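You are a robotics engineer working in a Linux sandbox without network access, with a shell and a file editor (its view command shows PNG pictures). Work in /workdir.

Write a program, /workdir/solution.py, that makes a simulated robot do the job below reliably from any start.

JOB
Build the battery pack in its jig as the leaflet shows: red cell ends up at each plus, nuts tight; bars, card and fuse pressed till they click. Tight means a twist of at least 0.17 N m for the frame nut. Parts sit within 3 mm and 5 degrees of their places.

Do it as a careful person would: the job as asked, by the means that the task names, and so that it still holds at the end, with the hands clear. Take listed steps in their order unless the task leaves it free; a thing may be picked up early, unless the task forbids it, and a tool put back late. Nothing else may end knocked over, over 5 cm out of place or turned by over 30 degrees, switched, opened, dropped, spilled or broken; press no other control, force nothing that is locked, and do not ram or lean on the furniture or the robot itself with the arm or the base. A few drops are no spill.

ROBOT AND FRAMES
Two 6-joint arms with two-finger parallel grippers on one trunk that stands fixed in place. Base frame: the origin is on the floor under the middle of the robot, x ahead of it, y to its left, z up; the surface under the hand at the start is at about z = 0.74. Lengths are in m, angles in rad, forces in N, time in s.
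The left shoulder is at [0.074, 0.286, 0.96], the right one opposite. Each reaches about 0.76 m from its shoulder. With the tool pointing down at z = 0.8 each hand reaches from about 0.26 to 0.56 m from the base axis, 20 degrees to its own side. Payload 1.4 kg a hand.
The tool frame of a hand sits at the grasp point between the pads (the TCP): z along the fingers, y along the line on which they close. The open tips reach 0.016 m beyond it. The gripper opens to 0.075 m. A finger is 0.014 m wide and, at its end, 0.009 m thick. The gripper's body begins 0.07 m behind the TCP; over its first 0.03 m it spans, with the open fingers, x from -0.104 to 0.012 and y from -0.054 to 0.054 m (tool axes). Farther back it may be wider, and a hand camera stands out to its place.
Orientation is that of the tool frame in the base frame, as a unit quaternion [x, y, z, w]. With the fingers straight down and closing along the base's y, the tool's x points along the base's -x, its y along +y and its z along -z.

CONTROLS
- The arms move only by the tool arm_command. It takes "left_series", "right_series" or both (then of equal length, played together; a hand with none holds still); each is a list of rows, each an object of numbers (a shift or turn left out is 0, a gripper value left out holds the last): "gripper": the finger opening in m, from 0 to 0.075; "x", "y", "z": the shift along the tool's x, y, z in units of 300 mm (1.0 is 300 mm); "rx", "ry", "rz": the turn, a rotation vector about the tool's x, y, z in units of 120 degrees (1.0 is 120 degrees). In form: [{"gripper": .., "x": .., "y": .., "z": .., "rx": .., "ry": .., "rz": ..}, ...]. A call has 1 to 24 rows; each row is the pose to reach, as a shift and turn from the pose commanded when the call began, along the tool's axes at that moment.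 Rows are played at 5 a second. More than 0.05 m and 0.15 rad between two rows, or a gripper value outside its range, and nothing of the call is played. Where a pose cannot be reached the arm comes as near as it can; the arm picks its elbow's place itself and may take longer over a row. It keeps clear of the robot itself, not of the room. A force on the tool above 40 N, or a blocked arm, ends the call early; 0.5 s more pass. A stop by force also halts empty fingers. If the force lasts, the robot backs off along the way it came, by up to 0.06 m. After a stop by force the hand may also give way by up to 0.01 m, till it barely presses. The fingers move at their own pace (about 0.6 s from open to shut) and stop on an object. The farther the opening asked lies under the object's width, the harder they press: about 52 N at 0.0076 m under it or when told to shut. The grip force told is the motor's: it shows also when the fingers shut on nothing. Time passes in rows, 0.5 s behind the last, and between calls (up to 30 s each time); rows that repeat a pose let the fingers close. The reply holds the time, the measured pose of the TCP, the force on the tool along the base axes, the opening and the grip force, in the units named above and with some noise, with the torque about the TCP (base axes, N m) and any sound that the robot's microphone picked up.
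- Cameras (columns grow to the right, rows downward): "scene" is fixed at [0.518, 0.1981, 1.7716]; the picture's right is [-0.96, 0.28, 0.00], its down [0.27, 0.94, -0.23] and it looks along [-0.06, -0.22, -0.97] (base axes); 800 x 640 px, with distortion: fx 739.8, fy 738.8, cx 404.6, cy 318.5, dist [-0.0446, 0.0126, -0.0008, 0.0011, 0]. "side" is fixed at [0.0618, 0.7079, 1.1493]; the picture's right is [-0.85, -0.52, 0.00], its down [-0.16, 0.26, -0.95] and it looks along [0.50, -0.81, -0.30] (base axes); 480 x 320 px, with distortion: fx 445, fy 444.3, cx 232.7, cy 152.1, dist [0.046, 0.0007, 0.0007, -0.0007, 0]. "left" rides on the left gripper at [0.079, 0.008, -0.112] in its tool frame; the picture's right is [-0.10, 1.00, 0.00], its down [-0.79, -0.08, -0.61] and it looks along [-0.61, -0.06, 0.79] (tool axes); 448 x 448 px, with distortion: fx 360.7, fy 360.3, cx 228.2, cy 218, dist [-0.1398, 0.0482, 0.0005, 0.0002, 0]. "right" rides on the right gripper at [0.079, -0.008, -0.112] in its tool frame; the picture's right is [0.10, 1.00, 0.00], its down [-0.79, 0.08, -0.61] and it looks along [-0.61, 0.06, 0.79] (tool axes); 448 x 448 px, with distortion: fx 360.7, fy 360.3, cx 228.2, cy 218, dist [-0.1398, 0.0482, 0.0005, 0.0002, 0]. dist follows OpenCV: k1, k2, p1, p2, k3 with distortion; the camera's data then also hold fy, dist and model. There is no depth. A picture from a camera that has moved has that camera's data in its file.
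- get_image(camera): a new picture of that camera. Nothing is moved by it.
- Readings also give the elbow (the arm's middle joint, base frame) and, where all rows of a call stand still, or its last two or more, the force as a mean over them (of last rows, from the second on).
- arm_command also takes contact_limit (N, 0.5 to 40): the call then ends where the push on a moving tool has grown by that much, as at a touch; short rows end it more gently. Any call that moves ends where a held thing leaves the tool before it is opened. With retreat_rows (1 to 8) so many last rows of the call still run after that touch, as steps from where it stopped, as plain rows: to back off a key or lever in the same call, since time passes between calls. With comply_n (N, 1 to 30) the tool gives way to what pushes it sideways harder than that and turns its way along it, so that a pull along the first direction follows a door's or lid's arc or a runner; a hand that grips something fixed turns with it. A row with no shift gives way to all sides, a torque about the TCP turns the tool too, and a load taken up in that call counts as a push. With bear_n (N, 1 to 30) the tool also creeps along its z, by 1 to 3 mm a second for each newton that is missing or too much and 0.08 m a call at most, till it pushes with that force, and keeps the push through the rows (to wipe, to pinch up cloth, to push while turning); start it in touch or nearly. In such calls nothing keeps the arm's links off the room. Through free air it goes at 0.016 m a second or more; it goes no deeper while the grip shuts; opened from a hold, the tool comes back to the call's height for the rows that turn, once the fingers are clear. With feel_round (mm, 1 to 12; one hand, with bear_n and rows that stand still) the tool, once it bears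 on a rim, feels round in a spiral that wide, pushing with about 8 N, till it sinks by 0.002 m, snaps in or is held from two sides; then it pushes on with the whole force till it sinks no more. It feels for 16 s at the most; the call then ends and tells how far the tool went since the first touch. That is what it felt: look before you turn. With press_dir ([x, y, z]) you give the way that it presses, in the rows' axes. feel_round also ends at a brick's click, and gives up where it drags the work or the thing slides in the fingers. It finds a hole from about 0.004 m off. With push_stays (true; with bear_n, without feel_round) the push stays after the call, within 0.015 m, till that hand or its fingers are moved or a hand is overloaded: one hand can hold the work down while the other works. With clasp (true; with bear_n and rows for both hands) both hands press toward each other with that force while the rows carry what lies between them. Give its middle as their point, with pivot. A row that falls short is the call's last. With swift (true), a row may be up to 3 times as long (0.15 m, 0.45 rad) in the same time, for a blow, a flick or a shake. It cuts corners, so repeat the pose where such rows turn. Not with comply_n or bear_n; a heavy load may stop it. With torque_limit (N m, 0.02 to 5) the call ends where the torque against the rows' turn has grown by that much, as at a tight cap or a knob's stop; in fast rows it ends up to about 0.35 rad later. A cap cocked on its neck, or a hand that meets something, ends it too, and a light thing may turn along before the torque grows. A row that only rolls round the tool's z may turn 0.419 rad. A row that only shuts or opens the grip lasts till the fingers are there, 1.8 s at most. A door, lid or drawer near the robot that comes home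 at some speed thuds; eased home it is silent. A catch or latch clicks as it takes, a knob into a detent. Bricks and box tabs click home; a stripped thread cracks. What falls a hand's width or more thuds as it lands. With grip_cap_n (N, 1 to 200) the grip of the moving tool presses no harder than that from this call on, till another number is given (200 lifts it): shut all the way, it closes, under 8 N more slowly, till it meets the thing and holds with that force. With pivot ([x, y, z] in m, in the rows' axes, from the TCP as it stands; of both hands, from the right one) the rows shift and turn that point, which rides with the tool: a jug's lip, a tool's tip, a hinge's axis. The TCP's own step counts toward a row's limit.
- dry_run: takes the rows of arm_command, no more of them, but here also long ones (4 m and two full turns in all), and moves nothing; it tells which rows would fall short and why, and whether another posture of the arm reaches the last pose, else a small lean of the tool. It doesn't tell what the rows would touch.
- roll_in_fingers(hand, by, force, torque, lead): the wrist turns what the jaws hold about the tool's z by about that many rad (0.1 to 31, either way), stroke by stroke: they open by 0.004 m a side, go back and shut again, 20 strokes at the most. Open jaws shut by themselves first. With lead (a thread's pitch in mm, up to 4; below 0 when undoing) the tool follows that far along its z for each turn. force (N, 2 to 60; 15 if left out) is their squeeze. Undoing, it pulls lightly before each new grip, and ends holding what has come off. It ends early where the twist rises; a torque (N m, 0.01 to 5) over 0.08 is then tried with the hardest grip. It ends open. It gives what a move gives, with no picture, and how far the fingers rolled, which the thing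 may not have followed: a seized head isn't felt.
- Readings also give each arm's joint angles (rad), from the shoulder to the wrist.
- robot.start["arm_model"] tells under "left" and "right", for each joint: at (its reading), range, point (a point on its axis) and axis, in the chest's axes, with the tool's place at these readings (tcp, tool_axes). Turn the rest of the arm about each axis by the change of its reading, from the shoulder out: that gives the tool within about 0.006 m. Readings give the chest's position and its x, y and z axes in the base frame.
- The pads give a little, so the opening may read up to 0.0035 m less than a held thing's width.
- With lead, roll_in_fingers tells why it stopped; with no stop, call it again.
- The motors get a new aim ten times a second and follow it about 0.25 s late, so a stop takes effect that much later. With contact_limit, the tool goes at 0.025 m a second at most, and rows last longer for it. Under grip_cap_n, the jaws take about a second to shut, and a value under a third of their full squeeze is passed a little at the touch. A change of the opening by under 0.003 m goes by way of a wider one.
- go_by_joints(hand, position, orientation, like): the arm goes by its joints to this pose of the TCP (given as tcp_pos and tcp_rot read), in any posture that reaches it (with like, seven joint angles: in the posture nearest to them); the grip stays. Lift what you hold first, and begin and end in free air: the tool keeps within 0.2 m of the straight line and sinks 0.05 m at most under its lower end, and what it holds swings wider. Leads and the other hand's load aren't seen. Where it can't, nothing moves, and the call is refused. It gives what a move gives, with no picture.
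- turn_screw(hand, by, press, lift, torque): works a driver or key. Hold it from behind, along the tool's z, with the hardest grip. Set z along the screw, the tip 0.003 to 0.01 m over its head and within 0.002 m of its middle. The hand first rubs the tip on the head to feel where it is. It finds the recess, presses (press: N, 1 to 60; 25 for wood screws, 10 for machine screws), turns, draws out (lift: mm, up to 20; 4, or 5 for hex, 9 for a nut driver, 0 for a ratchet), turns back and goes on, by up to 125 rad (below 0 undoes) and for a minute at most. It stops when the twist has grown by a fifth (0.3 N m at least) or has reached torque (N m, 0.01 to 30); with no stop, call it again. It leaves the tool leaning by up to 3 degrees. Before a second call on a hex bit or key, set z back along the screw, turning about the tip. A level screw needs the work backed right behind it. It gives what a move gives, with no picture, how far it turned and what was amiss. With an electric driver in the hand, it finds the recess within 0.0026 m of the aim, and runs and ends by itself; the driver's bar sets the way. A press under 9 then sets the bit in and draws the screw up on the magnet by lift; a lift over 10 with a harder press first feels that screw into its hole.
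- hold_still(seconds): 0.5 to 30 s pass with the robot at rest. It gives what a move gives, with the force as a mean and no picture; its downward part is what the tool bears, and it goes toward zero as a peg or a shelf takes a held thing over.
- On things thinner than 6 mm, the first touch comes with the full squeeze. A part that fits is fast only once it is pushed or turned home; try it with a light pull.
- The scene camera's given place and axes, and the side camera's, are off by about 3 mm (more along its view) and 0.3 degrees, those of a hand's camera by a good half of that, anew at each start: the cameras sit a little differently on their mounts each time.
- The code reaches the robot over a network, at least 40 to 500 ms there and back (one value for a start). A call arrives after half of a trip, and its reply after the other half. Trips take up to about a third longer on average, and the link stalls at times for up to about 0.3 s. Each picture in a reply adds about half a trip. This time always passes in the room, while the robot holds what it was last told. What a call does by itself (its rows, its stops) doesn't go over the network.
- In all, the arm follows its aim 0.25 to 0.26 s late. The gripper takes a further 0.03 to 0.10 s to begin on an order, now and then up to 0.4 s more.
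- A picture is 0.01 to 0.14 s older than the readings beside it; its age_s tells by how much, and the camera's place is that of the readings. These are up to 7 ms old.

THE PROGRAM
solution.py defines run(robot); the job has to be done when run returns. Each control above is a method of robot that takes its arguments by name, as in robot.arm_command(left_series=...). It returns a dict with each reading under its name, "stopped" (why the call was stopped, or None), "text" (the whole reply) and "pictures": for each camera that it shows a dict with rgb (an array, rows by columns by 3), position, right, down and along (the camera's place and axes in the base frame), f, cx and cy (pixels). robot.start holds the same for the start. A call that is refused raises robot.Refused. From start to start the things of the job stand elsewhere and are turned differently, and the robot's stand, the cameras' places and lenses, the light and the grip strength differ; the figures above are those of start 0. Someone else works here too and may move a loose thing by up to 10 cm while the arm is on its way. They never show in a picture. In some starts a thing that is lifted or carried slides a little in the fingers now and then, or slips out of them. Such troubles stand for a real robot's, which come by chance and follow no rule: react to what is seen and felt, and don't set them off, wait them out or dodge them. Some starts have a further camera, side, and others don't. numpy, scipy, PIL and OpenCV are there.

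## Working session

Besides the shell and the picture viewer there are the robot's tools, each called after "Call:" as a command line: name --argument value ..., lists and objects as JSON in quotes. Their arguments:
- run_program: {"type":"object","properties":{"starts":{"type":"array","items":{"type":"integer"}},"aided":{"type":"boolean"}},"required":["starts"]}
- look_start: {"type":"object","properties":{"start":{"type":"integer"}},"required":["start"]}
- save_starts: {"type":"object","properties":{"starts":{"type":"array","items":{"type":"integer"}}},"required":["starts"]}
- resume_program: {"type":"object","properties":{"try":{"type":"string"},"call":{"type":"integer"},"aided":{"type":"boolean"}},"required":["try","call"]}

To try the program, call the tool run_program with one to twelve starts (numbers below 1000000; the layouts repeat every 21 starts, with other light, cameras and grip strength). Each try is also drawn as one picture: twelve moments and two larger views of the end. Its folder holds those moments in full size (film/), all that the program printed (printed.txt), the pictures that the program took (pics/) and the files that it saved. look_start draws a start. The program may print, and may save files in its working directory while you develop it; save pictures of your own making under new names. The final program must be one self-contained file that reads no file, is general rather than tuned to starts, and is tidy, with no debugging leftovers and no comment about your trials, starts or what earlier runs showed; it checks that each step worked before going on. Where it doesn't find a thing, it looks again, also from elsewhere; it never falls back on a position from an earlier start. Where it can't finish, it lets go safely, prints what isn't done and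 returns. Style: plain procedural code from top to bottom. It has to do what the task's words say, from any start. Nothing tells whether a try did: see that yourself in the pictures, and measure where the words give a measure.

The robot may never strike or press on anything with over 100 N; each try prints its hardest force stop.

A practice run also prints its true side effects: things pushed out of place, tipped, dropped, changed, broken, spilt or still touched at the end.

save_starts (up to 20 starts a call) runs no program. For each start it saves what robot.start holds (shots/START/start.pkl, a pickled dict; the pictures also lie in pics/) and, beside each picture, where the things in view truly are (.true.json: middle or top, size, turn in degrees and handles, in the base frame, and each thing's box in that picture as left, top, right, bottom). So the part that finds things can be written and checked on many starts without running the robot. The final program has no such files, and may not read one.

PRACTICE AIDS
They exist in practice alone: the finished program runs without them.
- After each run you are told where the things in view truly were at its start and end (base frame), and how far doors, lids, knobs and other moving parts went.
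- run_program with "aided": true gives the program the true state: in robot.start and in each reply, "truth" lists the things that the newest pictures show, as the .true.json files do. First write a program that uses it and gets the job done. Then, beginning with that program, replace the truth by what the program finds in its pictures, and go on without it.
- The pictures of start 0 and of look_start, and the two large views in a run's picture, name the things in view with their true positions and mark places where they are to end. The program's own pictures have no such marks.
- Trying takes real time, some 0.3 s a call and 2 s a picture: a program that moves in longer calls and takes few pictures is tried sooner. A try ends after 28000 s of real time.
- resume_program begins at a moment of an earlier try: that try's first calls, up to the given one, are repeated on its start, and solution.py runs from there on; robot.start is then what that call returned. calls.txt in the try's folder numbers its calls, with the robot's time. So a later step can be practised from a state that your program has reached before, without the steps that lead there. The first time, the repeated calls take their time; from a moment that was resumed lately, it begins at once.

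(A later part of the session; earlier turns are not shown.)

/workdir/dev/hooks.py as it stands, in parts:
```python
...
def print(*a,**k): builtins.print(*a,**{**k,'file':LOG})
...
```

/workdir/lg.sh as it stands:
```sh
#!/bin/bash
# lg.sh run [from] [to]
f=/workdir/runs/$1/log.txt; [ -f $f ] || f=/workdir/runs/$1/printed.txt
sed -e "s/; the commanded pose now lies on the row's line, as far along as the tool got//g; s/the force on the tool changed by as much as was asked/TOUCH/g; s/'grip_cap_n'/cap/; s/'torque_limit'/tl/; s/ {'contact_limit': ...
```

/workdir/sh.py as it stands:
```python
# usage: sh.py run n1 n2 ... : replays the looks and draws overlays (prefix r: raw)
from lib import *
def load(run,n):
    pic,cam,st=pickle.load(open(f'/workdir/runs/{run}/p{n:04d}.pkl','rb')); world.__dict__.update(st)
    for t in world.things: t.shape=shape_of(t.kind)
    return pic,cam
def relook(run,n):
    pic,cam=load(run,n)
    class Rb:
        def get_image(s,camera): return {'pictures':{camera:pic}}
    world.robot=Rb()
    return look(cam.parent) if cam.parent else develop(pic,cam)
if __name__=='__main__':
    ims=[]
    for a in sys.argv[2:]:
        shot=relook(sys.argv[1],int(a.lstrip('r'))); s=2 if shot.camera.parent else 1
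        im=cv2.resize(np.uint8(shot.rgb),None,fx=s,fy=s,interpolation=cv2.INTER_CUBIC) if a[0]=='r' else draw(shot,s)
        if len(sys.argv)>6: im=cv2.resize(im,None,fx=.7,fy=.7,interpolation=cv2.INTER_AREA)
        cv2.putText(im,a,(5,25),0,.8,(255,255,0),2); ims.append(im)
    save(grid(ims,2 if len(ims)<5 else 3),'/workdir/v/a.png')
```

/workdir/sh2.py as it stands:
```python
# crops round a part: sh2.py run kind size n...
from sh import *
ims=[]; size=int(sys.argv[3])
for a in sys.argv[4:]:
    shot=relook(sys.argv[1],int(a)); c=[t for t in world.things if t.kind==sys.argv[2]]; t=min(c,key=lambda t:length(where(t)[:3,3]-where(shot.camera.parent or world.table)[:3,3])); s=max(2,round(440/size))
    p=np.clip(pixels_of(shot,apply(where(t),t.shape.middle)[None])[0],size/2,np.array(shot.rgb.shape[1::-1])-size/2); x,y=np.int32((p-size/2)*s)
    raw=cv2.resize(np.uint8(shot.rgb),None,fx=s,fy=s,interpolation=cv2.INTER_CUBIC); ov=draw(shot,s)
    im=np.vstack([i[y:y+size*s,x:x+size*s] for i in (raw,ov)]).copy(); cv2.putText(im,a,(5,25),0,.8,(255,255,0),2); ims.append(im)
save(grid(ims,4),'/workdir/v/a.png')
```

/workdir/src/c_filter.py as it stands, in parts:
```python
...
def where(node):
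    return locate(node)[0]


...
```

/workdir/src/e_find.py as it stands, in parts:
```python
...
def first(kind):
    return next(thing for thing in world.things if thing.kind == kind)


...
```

```bash
cd /workdir && for k in 29 23; do n=$(grep -n "in? True card" runs/028_start$k/log.txt | head -1 | cut -d: -f1); W=200 ./lg.sh 028_start$k | sed -n "$((n-4)),+50p"; echo; done
```

```text
  175 t296 r n5 d[0 0 -5.3] got[0.0 0.3 -1.1] F[-0.6 0 1.2] gap3.1 TOUCH TOUCH
  176 t298 r n4 d[0 0 -4.2] got[0.2 -0.3 -0.3] F[-0.6 -0.4 2.2] gap3.1 TOUCH TOUCH
      lower card [-1.7 -1.0 15.0] -> [0.3 -0.6 7.2][0 -13.6 0]
  177 look r hand [-1.2 0.4 -0.6 -0.1 -0.1 -0.1] card 0.76/0.93[0 0 0 0 0 0]
      in? True card out 8.0 [-0.3 0.5 7.7][0.0 -13.5 0.2]
  178 t300 r n3 d[0.0 0 0] got[0.9 -1.0 -0.2] F[0.4 -1.0 1.4] gap12.4  
  179 t301 r n3 d[0.2 -0.1 25.1] got[0.0 -0.2 23.8] F[0.0 1.6 -0.3] gap12.3  
  180 look r hand [-0.7 0.2 -0.5 0 0 0] card 0.66/0.71[4.8 -0.2 1.2 -0.9 -7.3 -0.2]
      in? False card out 3.9 [4.8 -0.2 3.2][-0.9 -7.3 -0.2]
      in? False card out 3.9 [4.8 -0.2 3.2][-0.9 -7.3 -0.2]
PICK w60 to holder lean 0.00 card left at[300.8 -175.9 756.9] cost 6.8 legs 1 pitch -13/-6 pad[0.0 0 30.0]
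  182 t308 r n22 d[-80.3 -343.5 150.9] got[-81.2 -345.1 150.4] F[-1.6 3.3 -1.3] gap12.3  
  183 t314 l n24 d[248.3 -498.4 -67.8] got[247.2 -498.3 -68.0] F[-3.3 1.8 -1.1] gap73.5  
  184 t317 l n11 d[-152.9 -204.7 -68.5] got[-153.3 -204.0 -67.4] F[0.1 0.6 1.3] gap73.5  
  185 look l hand [-0.8 -0.4 0.6 0.2 -0.2 0.3] card 0.75/0.49[-0.7 -1.0 1.3 -0.5 0.6 0.1]
  186 t319 l n3 d[0.7 -1.3 -19.9] got[0.2 -0.7 -19.9] F[-0.8 0.8 1.6] gap73.5  
  187 look l hand [0.1 0.1 0.1 0 0.2 -0.2] 
  188 t321 l n4 d[0.3 -1.0 -20.0] got[-0.9 -0.6 -19.4] F[-0.8 -0.1 1.7] gap73.5  
  189 t322 l n2 d[1.0 -0.4 -0.7] got[0.8 -0.5 -2.6] F[-0.1 -0.1 0.4] gap73.5  
  190 t323 l n2 d[0.2 0.1 1.9] got[0.2 0.5 0.1] F[0.0 -3.4 -0.4] gap73.5  
  191 t324 l n2 d[0 -0.4 1.8] got[0.0 -0.3 0.3] F[-1.2 0.4 -2.0] gap73.5  
  192 t326 l n3 d[0 0 0] got[-0.7 0 1.1] F[0.6 -4.2 0.8] gap58.8  
  193 t328 l n11 d[0.0 0 7.0] got[-0.5 0.2 1.3] F[0.2 -1.6 0.3] gap58.8 {'contact_limit': 3} TOUCH TOUCH
  194 t329 l n3 d[0.0 0 0] got[1.0 -0.5 0.1] F[0.5 -1.9 0.1] gap65.5  
TROUBLE the card is stuck in the pack
CLEAR HANDS
  195 t331 l n4 d[0 1.0 40.0] got[-0.1 -0.2 38.5] F[0.5 -2.4 -1.3] gap65.5  
      in? True card out 7.6 [2.7 -0.9 6.6][-1.6 -6.0 0.3]
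      in? False card out 7.6 [2.7 -0.9 6.6][-1.6 -6.0 0.3]
THUMB card left z [-0. -0. -1.] x [ 1.  0. -0.]
  196 t333 l n5 d[-0.5 2.3 19.6] got[0.6 3.7 23.8] F[1.1 -2.2 0.7] gap0.0  
  197 look l hand [0.8 -1.1 1.2 0.1 0.1 0.1] 
  198 t335 l n4 d[-2.3 -2.9 -23.1] got[-3.6 -3.3 -21.3] F[-0.1 1.0 0.6] gap0.0  
  199 look l hand [2.8 -0.7 -0.4 0 0.4 -0.2] card 0.60/0.58[-0.1 1.3 -2.1 0.7 2.4 0]
  200 t337 l n4 d[0.8 -0.1 -20.9] got[-0.8 -1.2 -21.4] F[0.5 0.1 0.8] gap0.0  
  201 t338 l n2 d[1.8 1.2 0.6] got[0.8 1.1 -0.8] F[-2.3 4.9 -0.9] gap0.0  
  202 t339 l n2 d[1.1 0.1 1.5] got[1.1 -0.3 2.1] F[-2.2 5.0 0.1] gap0.0  
  203 t342 l n7 d[-0.1 -0.1 -8.1] got[-0.1 1.6 -6.8] F[-1.1 1.4 0.5] gap0.0 TOUCH TOUCH
  204 t346 l n19 d[0.0 0 0] got[4.7 0.7 -7.5] F[-4.5 2.5 24.9] gap0.0 {'bear_n': 25} 
  205 t348 l n3 d[1.5 0.7 19.2] got[-0.3 -0.8 4.7] F[0.1 -1.7 9.0] gap0.0  
  206 t349 l n3 d[5.1 -8.4 9.1] got[1.1 -1.8 2.1] F[-0.7 0.5 1.8] gap0.0  
  207 t350 l n3 d[0.1 0.4 25.0] got[2.9 -5.3 23.4] F[-0.8 2.1 -1.9] gap0.0  
  208 look l hand [0.4 0.9 0.8 0 0.3 0.2] holder 0.83/0.89[0.7 -1.5 -0.1 0 0.1 -0.1] card 0.50/0.63[-2.4 -0.5 1.0 -0.2 2.9 0.6]
      in? False card out 5.9 [0.3 -0.1 5.3][-1.1 -0.7 0.8]
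TROUBLE the card is not fast in its place
CLEAR HANDS
  209 t353 l n4 d[0.1 0.6 40.1] got[-1.0 -0.1 42.8] F[-0.9 2.8 -1.0] gap0.0  
      in? True card out 5.9 [0.3 -0.1 5.3][-1.1 -0.7 0.8]
      in? False card out 5.9 [0.3 -0.1 5.3][-1.1 -0.7 0.8]
THUMB card right z [-0.  0. -1.] x [-0. -1. -0.]
  210 t358 l n24 d[29.8 659.5 93.1] got[31.3 659.2 93.3] F[3.6 1.8 1.5] gap0.0  

  102 t227 r n10 d[0 0.2 -11.7] got[0.5 -1.1 -6.4] F[0.4 -0.3 1.8] gap5.1 TOUCH TOUCH
  103 t229 r n5 d[0 0.1 -5.4] got[-0.2 0.2 0] F[1.6 0.6 1.3] gap5.1 TOUCH TOUCH
      lower card [0.5 -0.2 14.9] -> [0.7 -1.3 8.6][-0.1 -13.2 -0.1]
  104 look r hand [-1.4 0.7 0 0.1 0 -0.1] card 0.64/0.76[-0.1 0 0 0.1 0.1 0]
      in? True card out 8.8 [0.0 0.3 8.5][0.0 -13.1 -0.1]
  105 t231 r n3 d[0 0 0] got[0.5 0.1 0.4] F[-1.4 -1.7 1.8] gap12.6  
  106 t233 r n3 d[0.0 -0.2 25.0] got[-0.6 -0.7 21.7] F[-0.7 0 -1.8] gap12.5  
  107 look r hand [0.0 0.1 0.9 0 0.4 0.2] card 0.63/0.55[4.6 -0.3 1.3 -0.3 -7.7 0.2]
      in? False card out 3.8 [4.6 -0.3 3.3][-0.3 -7.7 0.2]
      in? False card out 3.8 [4.6 -0.3 3.3][-0.3 -7.7 0.2]
PICK w60 to holder lean 0.00 card left at[356.6 15.5 755.2] cost 7.4 legs 1 pitch 68/60 pad[0.0 0 30.0]
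  109 t240 r n23 d[-138.1 -560.7 154.2] got[-137.3 -562.8 153.3] F[-1.1 0.3 -0.9] gap12.5  
  110 t245 l n19 d[145.5 -496.4 -150.3] got[144.7 -496.0 -151.2] F[-0.1 1.1 2.0] gap74.4  
  111 look l hand [-1.9 3.2 1.6 -0.3 -0.3 0.2] card!! 0.36/0.18
LOSE card [356.6 15.5 755.0]
TROUBLE the card is not where it was
CLEAR HANDS
  112 t248 l n4 d[0.4 1.0 39.8] got[-0.2 0.2 39.8] F[1.2 -0.1 -2.1] gap74.4  
  114 t254 l n18 d[-146.1 497.4 112.5] got[-148.3 498.0 113.1] F[-0.9 -1.6 -1.5] gap74.4  
   search card 1.25 None []
   search card 1 None []
  116 t272 l n17 d[56.7 -514.9 -96.4] got[57.0 -514.4 -95.9] F[-2.5 2.2 -0.4] gap74.4  
  117 look l hand [-2.8 -0.1 -1.5 0.3 -0.4 -0.2] 
   search card 1.05 None []
  118 t278 l n4 d[94.4 -1.2 -2.4] got[92.6 -3.5 -3.0] F[-3.7 2.2 0] gap74.4  
  119 look l hand [-0.6 -0.5 -0.1 0.2 0 0.1] 
   search card 1.05 None []
  120 t285 l n6 d[-94.9 143.5 -0.4] got[-93.1 147.1 -0.3] F[-3.3 0.6 -0.4] gap74.4  
  121 look l hand [-1.6 -0.8 -0.2 0.3 -0.3 0.1] 
   search card 1.05 None []
  122 t290 l n4 d[94.9 -3.7 -0.6] got[94.2 -6.1 -1.1] F[-2.8 1.4 0.1] gap74.4  
  123 look l hand [-0.4 0.2 -0.2 0.1 -0.1 0.1] 
   search card 1.05 None []
  124 t298 l n13 d[-150.7 376.2 99.0] got[-148.0 378.4 99.8] F[-1.0 0 -0.8] gap74.4  
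  125 t302 r n14 d[55.2 405.8 -97.0] got[55.3 404.0 -95.5] F[1.5 0.8 0.1] gap74.5  
  126 look r hand [-1.7 1.7 -1.9 -0.4 -0.5 -0.1] 
   search card 1.05 None []
  127 t308 r n4 d[97.3 -1.6 -0.9] got[95.2 2.5 -0.9] F[-1.4 -0.1 -0.2] gap74.5  
  128 look r hand [0.5 0.5 0.6 0.1 0 0] 
   search card 1.05 None []
  129 t316 r n14 d[-153.5 -403.2 95.6] got[-150.3 -405.5 96.6] F[1.1 -0.9 0.2] gap74.5  
  130 t321 l n18 d[247.0 -517.9 -99.0] got[245.2 -520.6 -97.6] F[-2.9 3.1 -0.6] gap74.4  
  131 look l hand [-0.9 0.8 0.6 0 -0.1 0.1] 
   search card 1.05 None []
  132 t327 l n5 d[1.7 142.0 -2.3] got[1.5 142.1 -2.2] F[2.9 -0.9 0.6] gap74.4  
  133 look l hand [0.7 2.2 0.9 0 0.2 0] 
   search card 1.05 None []
  134 t336 l n14 d[-247.2 377.3 99.2] got[-248.1 377.7 96.3] F[0.6 1.2 0.4] gap74.4  
  135 t340 r n15 d[251.7 399.8 -92.5] got[248.5 401.9 -90.7] F[-0.9 0 0.5] gap74.5  
  136 look r hand [0.8 -0.2 -0.5 0.1 0.1 0.2] 
   search card 1.05 None []
```

```bash
cd /workdir && export OMP_NUM_THREADS=1 && sed -i 's/    pic,cam,st=pickle.load/    pic,cam,st=pickle.load/' sh.py && python sh2.py 028_start29 card 220 177 180 187 208; cp v/a.png v/b.png; python sh2.py 028_start23 card 220 104 107 111 117
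```

```text
(no output)
```

View /workdir/v/b.png

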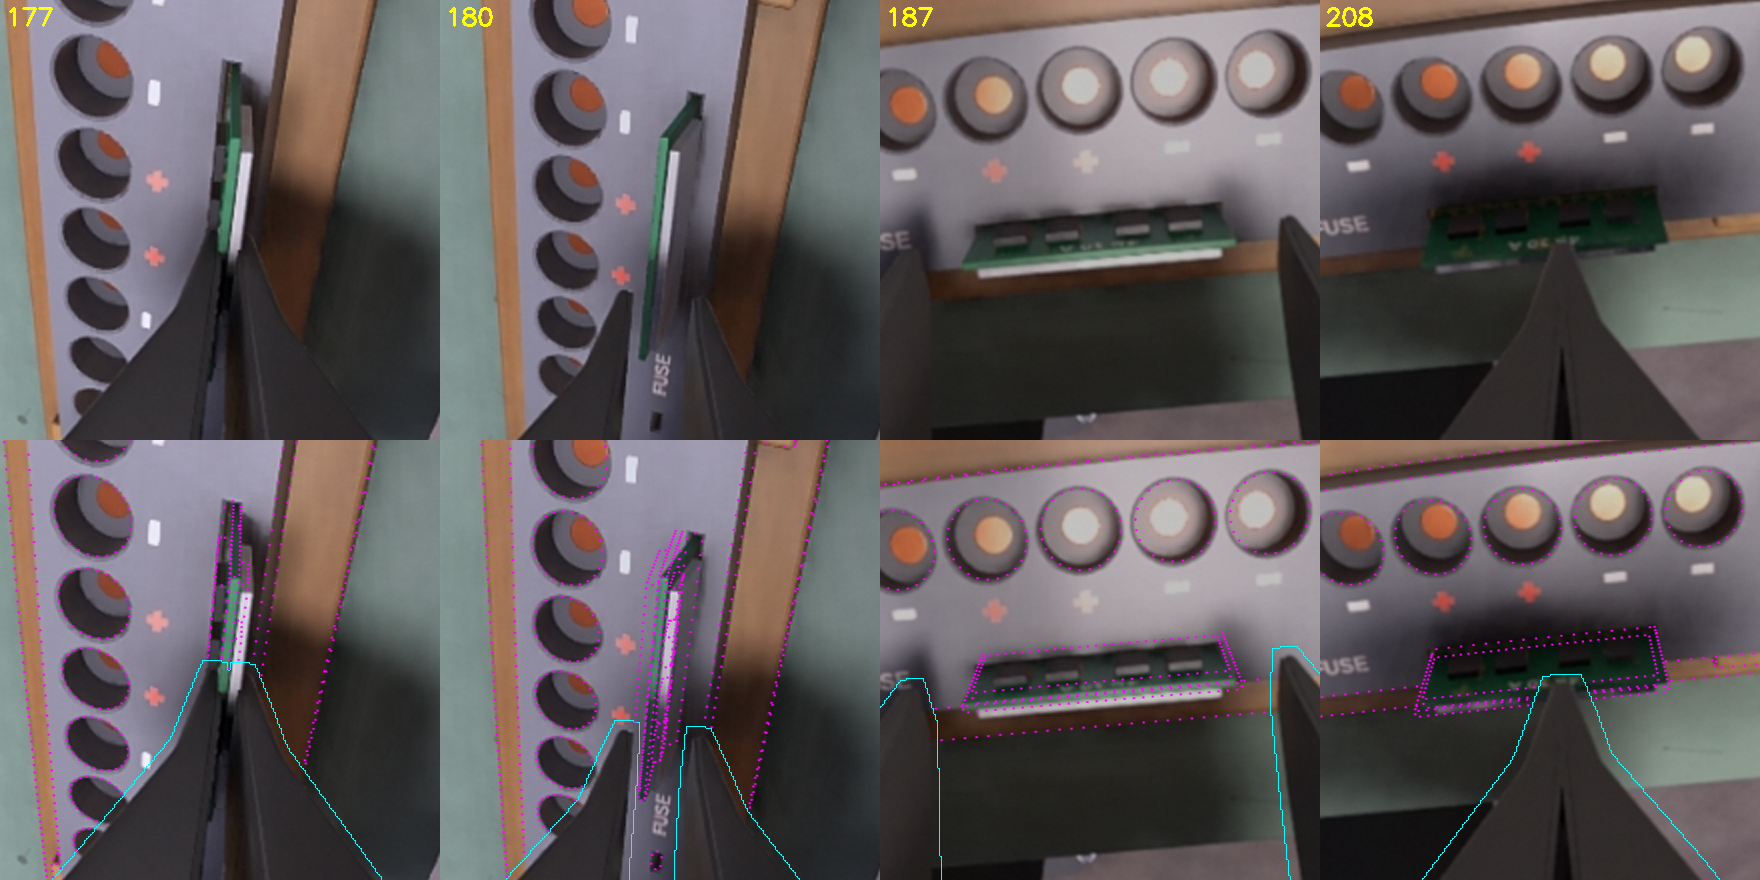

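View /workdir/v/a.png

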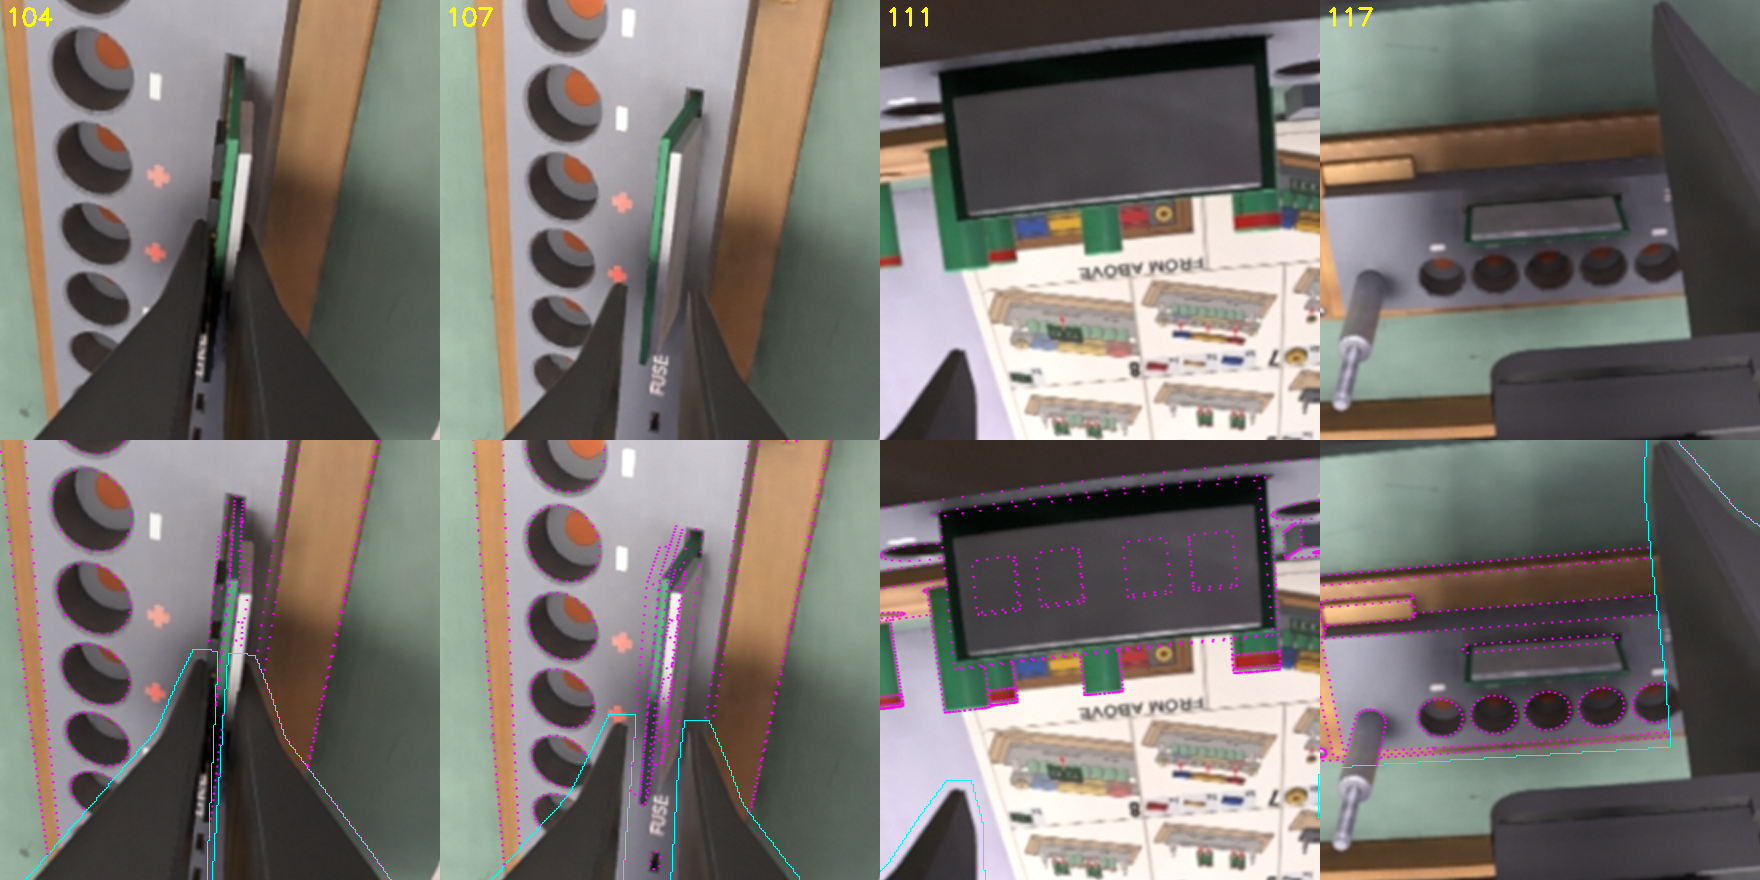

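```bash
cd /workdir && export OMP_NUM_THREADS=1 && for k in 29 23 8; do n=$(grep -n "PICK w6 " runs/028_start$k/log.txt | head -1 | cut -d: -f1); sed -n "$n,+8p" runs/028_start$k/log.txt | grep look | cut -c1-200; done; python - <<'E'
from sh import *
for run in sorted(glob.glob('runs/02[48]_*')):
    ps=sorted(glob.glob(run+'/p0*.pkl')); load(run[5:],int(ps[1][-8:-4])); t=first('card')
    print(run,t.found,t.parent.kind,(np.linalg.inv(where(first('card rack')))@where(t))[0,0].round(),where(t)[0,0].round(),where(first('card rack'))[0,0].round())
E
grep -h -o "protection card middle[^;]*" -r runs/*/printed.txt 2>/dev/null | head -3; python - <<'E'
import json,glob
for k in range(20):
    for f in glob.glob(f'/workdir/shots/{k}/pics/*.true.json')[:1]: print(k,open(f).read()[:100])
E
```

```text
  57 look r hand [0.2 -2.7 1.4 0.2 0.1 0.0] card 0.56/0.82[-1.3 -0.1 -0.0 -0.4 0.1 -0.2]
  59 look r hand [-0.3 -1.5 0.0 -0.1 -0.1 0.1] 
  85 look r hand [-4.7 0.3 2.1 -0.1 -0.3 0.4] card 0.59/0.77[-0.6 0.2 -0.0 -0.3 0.9 -0.1]
  87 look r hand [-1.2 -0.6 0.4 -0.1 0.0 0.1] 
  97 look r hand [5.8 1.4 2.1 0.4 -0.3 0.8] card 0.61/0.78[-0.7 0.3 0.0 -0.3 0.6 -0.1]
  99 look r hand [0.4 0.3 -0.4 0.3 -0.2 0.1] card 0.73/0.88[1.0 -0.1 0.0 -0.0 -1.7 -0.1]
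runs/024_start106 True card rack 1.0 1.0 1.0
runs/024_start107 False node 1.0 1.0 1.0
runs/024_start109 True card rack 1.0 1.0 1.0
runs/024_start112 True card rack 1.0 1.0 1.0
runs/024_start113 True card rack 1.0 1.0 1.0
runs/024_start114 True card rack 1.0 1.0 1.0
runs/024_start117 True card rack 1.0 1.0 1.0
runs/024_start120 True card rack 1.0 1.0 1.0
runs/024_start122 True card rack 1.0 1.0 1.0
runs/024_start124 True card rack 1.0 1.0 1.0
runs/028_start0 True card rack 1.0 1.0 1.0
runs/028_start14 True card rack -1.0 -1.0 1.0
runs/028_start22 True card rack -1.0 -1.0 1.0
runs/028_start23 True card rack -1.0 -1.0 1.0
runs/028_start29 True card rack -1.0 -1.0 1.0
runs/028_start30 True card rack -1.0 -1.0 1.0
runs/028_start31 True card rack -1.0 -1.0 1.0
runs/028_start35 True card rack 1.0 1.0 1.0
runs/028_start4 True card rack -1.0 -1.0 1.0
runs/028_start5 True card rack -1.0 -1.0 1.0
runs/028_start7 True card rack 1.0 1.0 1.0
runs/028_start8 True card rack 1.0 1.0 1.0
```

```bash
cd /workdir && for k in 22 30 31 7; do echo "=== $k"; grep -h "^PICK\|^TROUBLE\|^SEAT\|^DRAG\|^THUMB\|^EXC\|^LOSE\|^PUT\|heard\|FETCH\|^DROP\|search.*True" runs/028_start$k/log.txt | sed 's/.*\(heard: [a-z]*\).*/\1/' | cut -c1-170 | uniq -c | head -70; done
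```

```text
=== 22
      1 PICK w56 to jig lean 0.00 holder left at[494.1 180.9 739.4] cost 0.2 legs 1 pitch 10/10 pad[0.0 0.0 11.0]
      1 SEAT hold 100 real 380
      1 PICK w18 to holder lean 0.00 plus cell right at[428.0 -194.5 739.4] cost 1.2 legs 1 pitch 30/30 pad[0.0 0.0 57.0]
      1 DROP plus cell [430.4 -182.8 839.3]
      1 heard: thud
      1 TROUBLE the plus cell slipped out of the fingers
      1 LOSE plus cell [431.4 -181.3 840.0]
      1    search plus cell 1.25 True [(np.float64(1.45), '[416.5 -178.4 748.4]', np.float64(0.0)), (np.float64(0.94), '[369.1 -3.2 768.3]', np.float64(1.0))]
      1 PICK w18 to holder lean 0.00 plus cell right at[495.2 -46.4 743.3] cost 1.4 legs 1 pitch 30/30 pad[0.0 0.0 57.0]
      1 SEAT plus 68 real 509
      1 PICK w18 to holder lean 0.00 plus cell right at[549.8 -146.4 744.0] cost 1.2 legs 1 pitch 25/25 pad[-0.0 -0.0 57.0]
      1 DROP plus cell [436.4 11.6 842.3]
      1 heard: thud
      1 TROUBLE the plus cell slipped out of the fingers
      1 LOSE plus cell [437.2 13.4 844.2]
      1    search plus cell 1.25 True [(np.float64(1.27), '[452.6 -27.0 749.0]', np.float64(0.0)), (np.float64(0.91), '[368.8 -24.7 770.0]', np.float64(1.0))]
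      1 PICK w18 to holder lean 0.00 plus cell right at[549.8 -96.6 743.9] cost 1.4 legs 1 pitch 29/30 pad[0.0 0.0 57.0]
      1 SEAT plus 61 real 630
      1 PICK w18 to holder lean 0.00 minus cell right at[495.0 -146.8 743.7] cost 0.8 legs 1 pitch 20/20 pad[0.0 0.0 57.0]
      1 DROP minus cell [493.4 -144.0 839.2]
      1 TROUBLE the minus cell slipped out of the fingers
      1 LOSE minus cell [494.4 -143.3 841.4]
      1    search minus cell 1.25 True [(np.float64(1.32), '[491.0 -142.4 770.8]', np.float64(0.0)), (np.float64(0.95), '[366.2 -95.0 838.7]', np.float64(1.0))]
      1 PICK w18 to holder lean 0.00 minus cell right at[495.0 -96.6 743.8] cost 0.9 legs 1 pitch 25/25 pad[0.0 0.0 57.0]
      1 SEAT minu 62 real 750
      1 PICK w18 to holder lean 0.00 minus cell right at[550.2 -196.2 744.0] cost 0.9 legs 1 pitch 25/25 pad[-0.0 -0.0 57.0]
      1 DROP minus cell [486.5 -89.3 841.6]
      1 TROUBLE the minus cell slipped out of the fingers
      1 LOSE minus cell [487.0 -89.0 843.8]
      1    search minus cell 1.25 True [(np.float64(1.28), '[527.2 -128.2 770.9]', np.float64(0.0)), (np.float64(1.1), '[437.9 -266.1 749.1]', np.float64(0.0))]
      1    search minus cell 1 True [(np.float64(1.09), '[437.9 -266.1 749.1]', np.float64(0.0)), (np.float64(0.91), '[366.2 -95.0 839.0]', np.float64(1.0))]
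      1 PICK w18 to holder lean 0.00 minus cell right at[550.1 -46.4 744.1] cost 1.6 legs 1 pitch 30/30 pad[0.0 0.0 57.0]
      1 SEAT minu 88 real 906
=== 30
      1 PICK w56 to jig lean 0.00 holder left at[503.6 246.9 738.3] cost 0.3 legs 1 pitch 10/10 pad[0.0 0.0 11.0]
      1 SEAT hold 104 real 370
      1 PICK w16 to holder lean 0.00 blue bar right at[448.5 10.1 738.8] cost 1.3 legs 1 pitch 20/20 pad[0.0 0.0 15.0]
      1 DROP blue bar [447.3 9.5 801.8]
      1 TROUBLE the blue bar slipped out of the fingers
      1 LOSE blue bar [446.2 10.0 801.9]
      1    search blue bar 1.25 True [(np.float64(1.25), '[448.0 32.0 738.6]', np.float64(1.0)), (np.float64(1.09), '[449.1 21.9 746.5]', np.float64(0.0))]
      1 PICK w16 to holder lean 0.00 blue bar left at[448.0 36.0 738.6] cost 0.5 legs 1 pitch 20/20 pad[0.0 0.0 15.0]
      1 PUT blue bar [440.0 40.0 738.9]
      1 SEAT blue 68 real 489
      1 PICK w16 to holder lean 0.00 yellow bar right at[393.4 -255.6 738.9] cost 0.8 legs 1 pitch 20/20 pad[0.0 0.0 15.0]
      1 DROP yellow bar [421.6 -59.9 850.8]
      1 heard: thud
      1 TROUBLE the yellow bar slipped out of the fingers
      1 LOSE yellow bar [420.6 -59.3 850.4]
      1    search yellow bar 1 True [(np.float64(1.21), '[442.0 -90.0 755.3]', np.float64(-1.0)), (np.float64(1.01), '[369.5 -60.8 766.4]', np.float64(-1.0))]
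      1    search blue bar 1 True [(np.float64(1.21), '[446.0 28.0 738.9]', np.float64(1.0)), (np.float64(1.08), '[438.4 24.9 746.8]', np.float64(0.0))]
      1 DRAG True yellow bar right [441.0 -90.2 755.3] shift [6.8 -22.0 -0.0] z [ 0.09 -0.15 -0.98] x [-0.49  0.85 -0.17]
      1    search yellow bar 1.05 True [(np.float64(1.24), '[440.0 -92.0 755.2]', np.float64(-1.0)), (np.float64(1.15), '[452.0 -90.0 755.2]', np.float64(-1.0))]
      1 DRAG True yellow bar right [439.2 -91.6 755.2] shift [4.5 -22.6 0.0] z [ 0. -0. -1.] x [-0.5   0.87 -0.  ]
      1 TROUBLE the right hand is held up
      1 DRAG True yellow bar right [439.4 -91.0 755.5] shift [4.9 -22.5 0.0] z [ 0. -0. -1.] x [-0.34  0.94 -0.  ]
      1 TROUBLE the right hand is held up
      1 DRAG True yellow bar right [433.6 -91.0 755.4] shift [5.0 -22.5 0.0] z [ 0.11 -0.13 -0.98] x [-0.63  0.75 -0.17]
      1 TROUBLE the right hand is held up
      1 DRAG True yellow bar right [434.3 -91.3 755.4] shift [4.9 -22.5 0.0] z [ 0.09 -0.15 -0.98] x [-0.49  0.85 -0.17]
      1 TROUBLE the right hand is held up
      1 DRAG True yellow bar right [434.7 -91.5 755.3] shift [4.5 -22.6 0.0] z [ 0. -0. -1.] x [-0.17  0.98 -0.  ]
      1 TROUBLE the right hand is held up
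      1 DRAG True yellow bar right [433.6 -91.2 755.3] shift [4.6 -22.5 0.0] z [ 0. -0. -1.] x [-0.77  0.64 -0.  ]
      1 TROUBLE the right hand is held up
      1 DRAG True yellow bar right [433.1 -89.4 755.3] shift [5.6 -22.3 0.0] z [ 0.3   0.17 -0.94] x [-0.81 -0.47 -0.34]
      1 TROUBLE the right hand is held up
      1 PICK w16 to holder lean 0.00 red bar left at[420.3 329.5 738.7] cost 0.1 legs 1 pitch 10/10 pad[0.0 0.0 15.0]
      1 DROP red bar [385.7 196.8 862.9]
      1 heard: thud
      1 TROUBLE the red bar slipped out of the fingers
      1 LOSE red bar [384.9 196.5 862.8]
      1    search red bar 1.25 True [(np.float64(1.33), '[462.0 238.0 738.6]', np.float64(1.0)), (np.float64(1.07), '[455.0 248.5 746.5]', np.float64(0.0))]
      1 PICK w16 to holder lean 0.00 red bar left at[461.6 239.5 738.6] cost 0.3 legs 1 pitch 5/5 pad[0.0 0.0 15.0]
      1 LOSE red bar [461.6 239.5 738.5]
      1 TROUBLE the fingers missed the red bar
      1    search red bar 1 True [(np.float64(1.04), '[472.0 246.0 738.6]', np.float64(1.0)), (np.float64(0.95), '[393.1 19.4 757.6]', np.float64(0.0))]
      1 PICK w16 to holder lean 0.00 red bar left at[469.9 244.5 738.6] cost 1.1 legs 1 pitch -5/-5 pad[0.0 0.0 15.0]
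      1 LOSE red bar [462.7 241.2 738.5]
      1 TROUBLE the fingers missed the red bar
      1    search red bar 1.05 True [(np.float64(1.13), '[458.0 242.0 742.6]', np.float64(1.0)), (np.float64(1.11), '[468.0 250.0 742.6]', np.float64(1.0))]
      1 PICK w40 to holder lean 0.00 red bar left at[461.1 239.5 743.0] cost 2.4 legs 1 pitch 24/5 pad[0.0 0.0 15.0]
      1 PUT red bar [440.0 240.0 738.7]
      1 SEAT red  321 real 1083
      1    search blue bar 1.25 True [(np.float64(1.27), '[448.0 28.0 738.8]', np.float64(1.0)), (np.float64(1.07), '[438.4 24.9 746.7]', np.float64(0.0))]
      1 PICK w23 to holder lean 0.00 nut left at[397.6 265.4 738.7] cost 0.1 legs 1 pitch 10/10 pad[0.0 -0.0 11.0]
      1 DROP nut [376.7 235.3 852.2]
      1 heard: thud
      1 TROUBLE the nut slipped out of the fingers
      1 LOSE nut [376.9 235.5 852.6]
      1    search nut 1.25 True [(np.float64(1.38), '[366.0 292.0 738.8]', np.float64(1.0)), (np.float64(1.22), '[368.0 298.0 754.5]', np.float64(-1.0))]
      1 PICK w23 to holder lean 0.00 nut left at[367.0 293.7 738.8] cost 0.1 legs 1 pitch 10/10 pad[0.0 0.0 11.0]
      1 PUT nut [380.0 320.0 738.7]
      1 SEAT nut 65 real 1194
=== 31
      1 PICK w56 to jig lean 0.00 holder left at[463.7 147.1 736.7] cost 0.3 legs 1 pitch 15/15 pad[0.0 0.0 11.0]
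      1 heard: thud
      1 TROUBLE the holder slipped out of the fingers
      1 LOSE holder [398.4 18.6 835.3]
      1    search holder 1.25 True [(np.float64(1.44), '[456.0 122.0 736.8]', np.float64(1.0)), (np.float64(1.15), '[458.0 100.0 736.8]', np.float64(1.0))]
      1 PICK w56 to jig lean 0.00 holder left at[457.1 122.0 736.8] cost 0.4 legs 1 pitch 15/15 pad[0.0 0.0 11.0]
      1 SEAT hold 190 real 501
      1 PICK w30 to holder lean 0.00 frame left at[567.5 97.6 736.8] cost 3.5 legs 1 pitch 40/40 pad[0.0 0.0 11.5]
      1 DROP frame [457.0 -0.7 857.0]
      1 TROUBLE the frame slipped out of the fingers
      1 LOSE frame [459.2 -1.6 859.7]
      1    search frame 1.25 True [(np.float64(1.51), '[468.5 20.8 751.9]', np.float64(0.0)), (np.float64(1.46), '[479.5 15.2 751.9]', np.float64(0.0))]
      1    search plus cell 1.25 True [(np.float64(1.41), '[414.0 -108.0 736.8]', np.float64(1.0)), (np.float64(0.82), '[354.9 -47.6 765.7]', np.float64(1.0))]
      1 DRAG True frame left [470.4 20.3 751.9] shift [-21.0 9.3 -0.0] z [ 0.3  -0.17 -0.94] x [-0.81  0.47 -0.34]
      1    search frame 1.05 True [(np.float64(1.32), '[477.8 15.8 751.8]', np.float64(0.0)), (np.float64(1.23), '[466.2 20.2 751.8]', np.float64(0.0))]
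      1 DRAG True frame left [480.6 15.2 751.8] shift [21.0 -9.4 0.0] z [ 0.3  -0.17 -0.94] x [-0.81  0.47 -0.34]
      1 LOSE blue bar [494.5 -31.2 736.6]
      1    search frame 1.05 True [(np.float64(1.38), '[466.0 22.0 736.6]', np.float64(1.0)), (np.float64(1.19), '[466.0 22.0 740.6]', np.float64(1.0))]
      1    search blue bar 1.25 True [(np.float64(1.31), '[564.0 -2.0 736.6]', np.float64(1.0)), (np.float64(1.0), '[566.0 -2.0 753.0]', np.float64(-1.0))]
      1 PICK w30 to holder lean 0.00 frame right at[467.2 20.6 736.6] cost 1.0 legs 1 pitch 20/20 pad[0.0 0.0 11.5]
      1 PUT frame [460.0 60.0 736.6]
      1 SEAT fram 186 real 864
      1 PICK w6 to holder lean 0.00 card right at[487.7 -315.1 740.8] cost 2.3 legs 1 pitch 10/10 pad[0.0 0.0 34.0]
      1 DROP card [386.3 -147.5 865.0]
      1 TROUBLE the card slipped out of the fingers
      1 LOSE card [386.0 -147.1 865.0]
      1    search card 1.25 True [(np.float64(1.31), '[444.1 -135.0 740.0]', np.float64(0.0)), (np.float64(1.29), '[416.0 -158.5 739.6]', np.float64(0.0))]
      1 LOSE card [445.7 -136.2 740.0]
      1 TROUBLE the card cannot be reached
      1    search card 1 True [(np.float64(1.09), '[436.1 -125.0 740.0]', np.float64(0.0)), (np.float64(1.07), '[425.9 -171.0 739.6]', np.float64(0.0))]
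      1 LOSE card [437.3 -126.1 740.0]
      1 TROUBLE the card cannot be reached
      1    search card 1 True [(np.float64(1.07), '[425.9 -171.0 739.6]', np.float64(0.0)), (np.float64(0.94), '[404.0 -166.5 740.0]', np.float64(0.0))]
      1 LOSE card [423.2 -167.8 739.6]
      1 TROUBLE the card cannot be reached
      1    search card 1 True [(np.float64(1.06), '[425.9 -171.0 739.6]', np.float64(0.0)), (np.float64(0.95), '[404.0 -166.5 740.0]', np.float64(0.0))]
      1 LOSE card [423.3 -167.8 739.6]
      1 TROUBLE the card cannot be reached
      1    search card 1.25 True [(np.float64(1.31), '[446.1 -137.0 740.0]', np.float64(0.0)), (np.float64(1.08), '[425.9 -171.0 739.6]', np.float64(0.0))]
      1 LOSE card [446.2 -137.0 740.0]
      1 TROUBLE the card cannot be reached
      1    search card 1.25 True [(np.float64(1.31), '[446.1 -137.0 739.9]', np.float64(0.0)), (np.float64(1.09), '[425.9 -171.0 739.6]', np.float64(0.0))]
      1 LOSE card [446.2 -137.0 739.9]
      1 TROUBLE the card cannot be reached
      1    search card 1.25 True [(np.float64(1.31), '[446.1 -137.0 739.9]', np.float64(0.0)), (np.float64(1.08), '[425.9 -171.0 739.5]', np.float64(0.0))]
      1 LOSE card [446.3 -137.1 739.9]
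      1 TROUBLE the card cannot be reached
=== 7
      1 PICK w56 to jig lean 0.00 holder left at[474.6 123.8 737.7] cost 0.4 legs 1 pitch 15/15 pad[0.0 0.0 11.0]
      1 SEAT hold 102 real 324
      1 PICK w60 to holder lean 0.00 card right at[499.8 -337.7 742.3] cost 6.2 legs 1 pitch 48/50 pad[-3.0 0.0 34.0]
      1 heard: snap
      1 PICK w60 to holder lean 0.00 card left at[356.8 -91.3 755.8] cost 7.6 legs 1 pitch 62/55 pad[-6.0 0.0 30.0]
      1 heard: pop
      1 TROUBLE the card is stuck in the pack
      1 PICK w60 to holder lean 0.00 card right at[354.9 -91.9 757.8] cost 7.6 legs 1 pitch 60/55 pad[-3.0 0.0 30.0]
      1 TROUBLE the card is stuck in the pack
      1 THUMB card left z [-0. -0. -1.] x [ 0.98  0.17 -0.  ]
      1 heard: snap
      1 TROUBLE the card is not fast in its place
      1 THUMB card left z [-0. -0. -1.] x [ 0.87  0.5  -0.  ]
      1 SEAT card 160 real 599
      1 DRAG True fuse right [419.6 -152.1 742.3] shift [21.6 107.8 0.0] z [ 0.15  0.09 -0.98] x [-0.85 -0.49 -0.17]
      1    search fuse 1.05 True [(np.float64(1.42), '[438.1 -56.4 742.4]', np.float64(0.0)), (np.float64(1.01), '[479.1 -45.8 742.4]', np.float64(0.0))]
      1 PICK w29 to node lean 0.00 fuse right at[437.0 -54.4 742.4] cost 18.8 legs 2 pitch 15/15 pad[-7.6 0.0 22.0]
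      1 PUT fuse [316.0 -325.2 742.5]
      1 PICK w29 to holder lean 0.00 fuse right at[315.6 -325.0 742.5] cost 8.1 legs 1 pitch -25/65 pad[-7.6 0.0 22.0]
      1 heard: snap
      1 SEAT fuse 125 real 849
```

```bash
cd /workdir; ls; wc -l src/*.py; df -h . | tail -1; ls runs | tail -30
```

```text
ba0.py
ba1.py
ba2.py
bb0.py
bb1.py
bb2.py
build.py
c1.py
collect.py
cp.py
crop.py
crop2.py
cs.py
cs2.py
cs3.py
d1.py
d2.py
d3.py
d4.py
d5.py
d6.py
d7.py
d8.py
d9.py
dd.py
dev
e1.py
e2.py
e3.py
e4.py
e5.py
e6.py
e7.py
e8.py
e9.py
ed.py
ev.sh
ex.py
fit.py
g1.py
g2.py
g3.py
k1.py
k2.py
k3.py
k4.py
kin.py
lg.sh
lib.py
log.txt
mod.py
p1.py
p2.py
p3.py
p4.py
p5.py
p6.py
p7.py
p8.py
p9.py
pics
q.py
q2.py
q3.py
q4.py
q5.py
rk.py
runs
s1.py
s2.py
sh.py
sh2.py
shots
solution.py
src
src_014
src_015
src_016
src_019
src_021
src_022
src_024
src_027
st.py
start0
t1.py
t2.py
t3.py
t4.py
t5.py
t6.py
t7.py
t8.py
t9.py
u.py
v
   80 src/a_geom.py
  155 src/b_parts.py
  200 src/c_filter.py
   13 src/col.py
  278 src/d_vision.py
  287 src/e_find.py
  382 src/f_plan.py
  189 src/g_move.py
   29 src/h_seats.py
  148 src/i_look.py
  373 src/j_skills.py
 2134 total
/dev/vda        252G   14G   68G  17% /
022_start71
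022_start80
023_start67
023_start85
023_start86
024_start106
024_start107
024_start109
024_start112
024_start113
024_start114
024_start117
024_start120
024_start122
024_start124
025_start8
026_start8
027_start8
028_start0
028_start14
028_start22
028_start23
028_start29
028_start30
028_start31
028_start35
028_start4
028_start5
028_start7
028_start8
```

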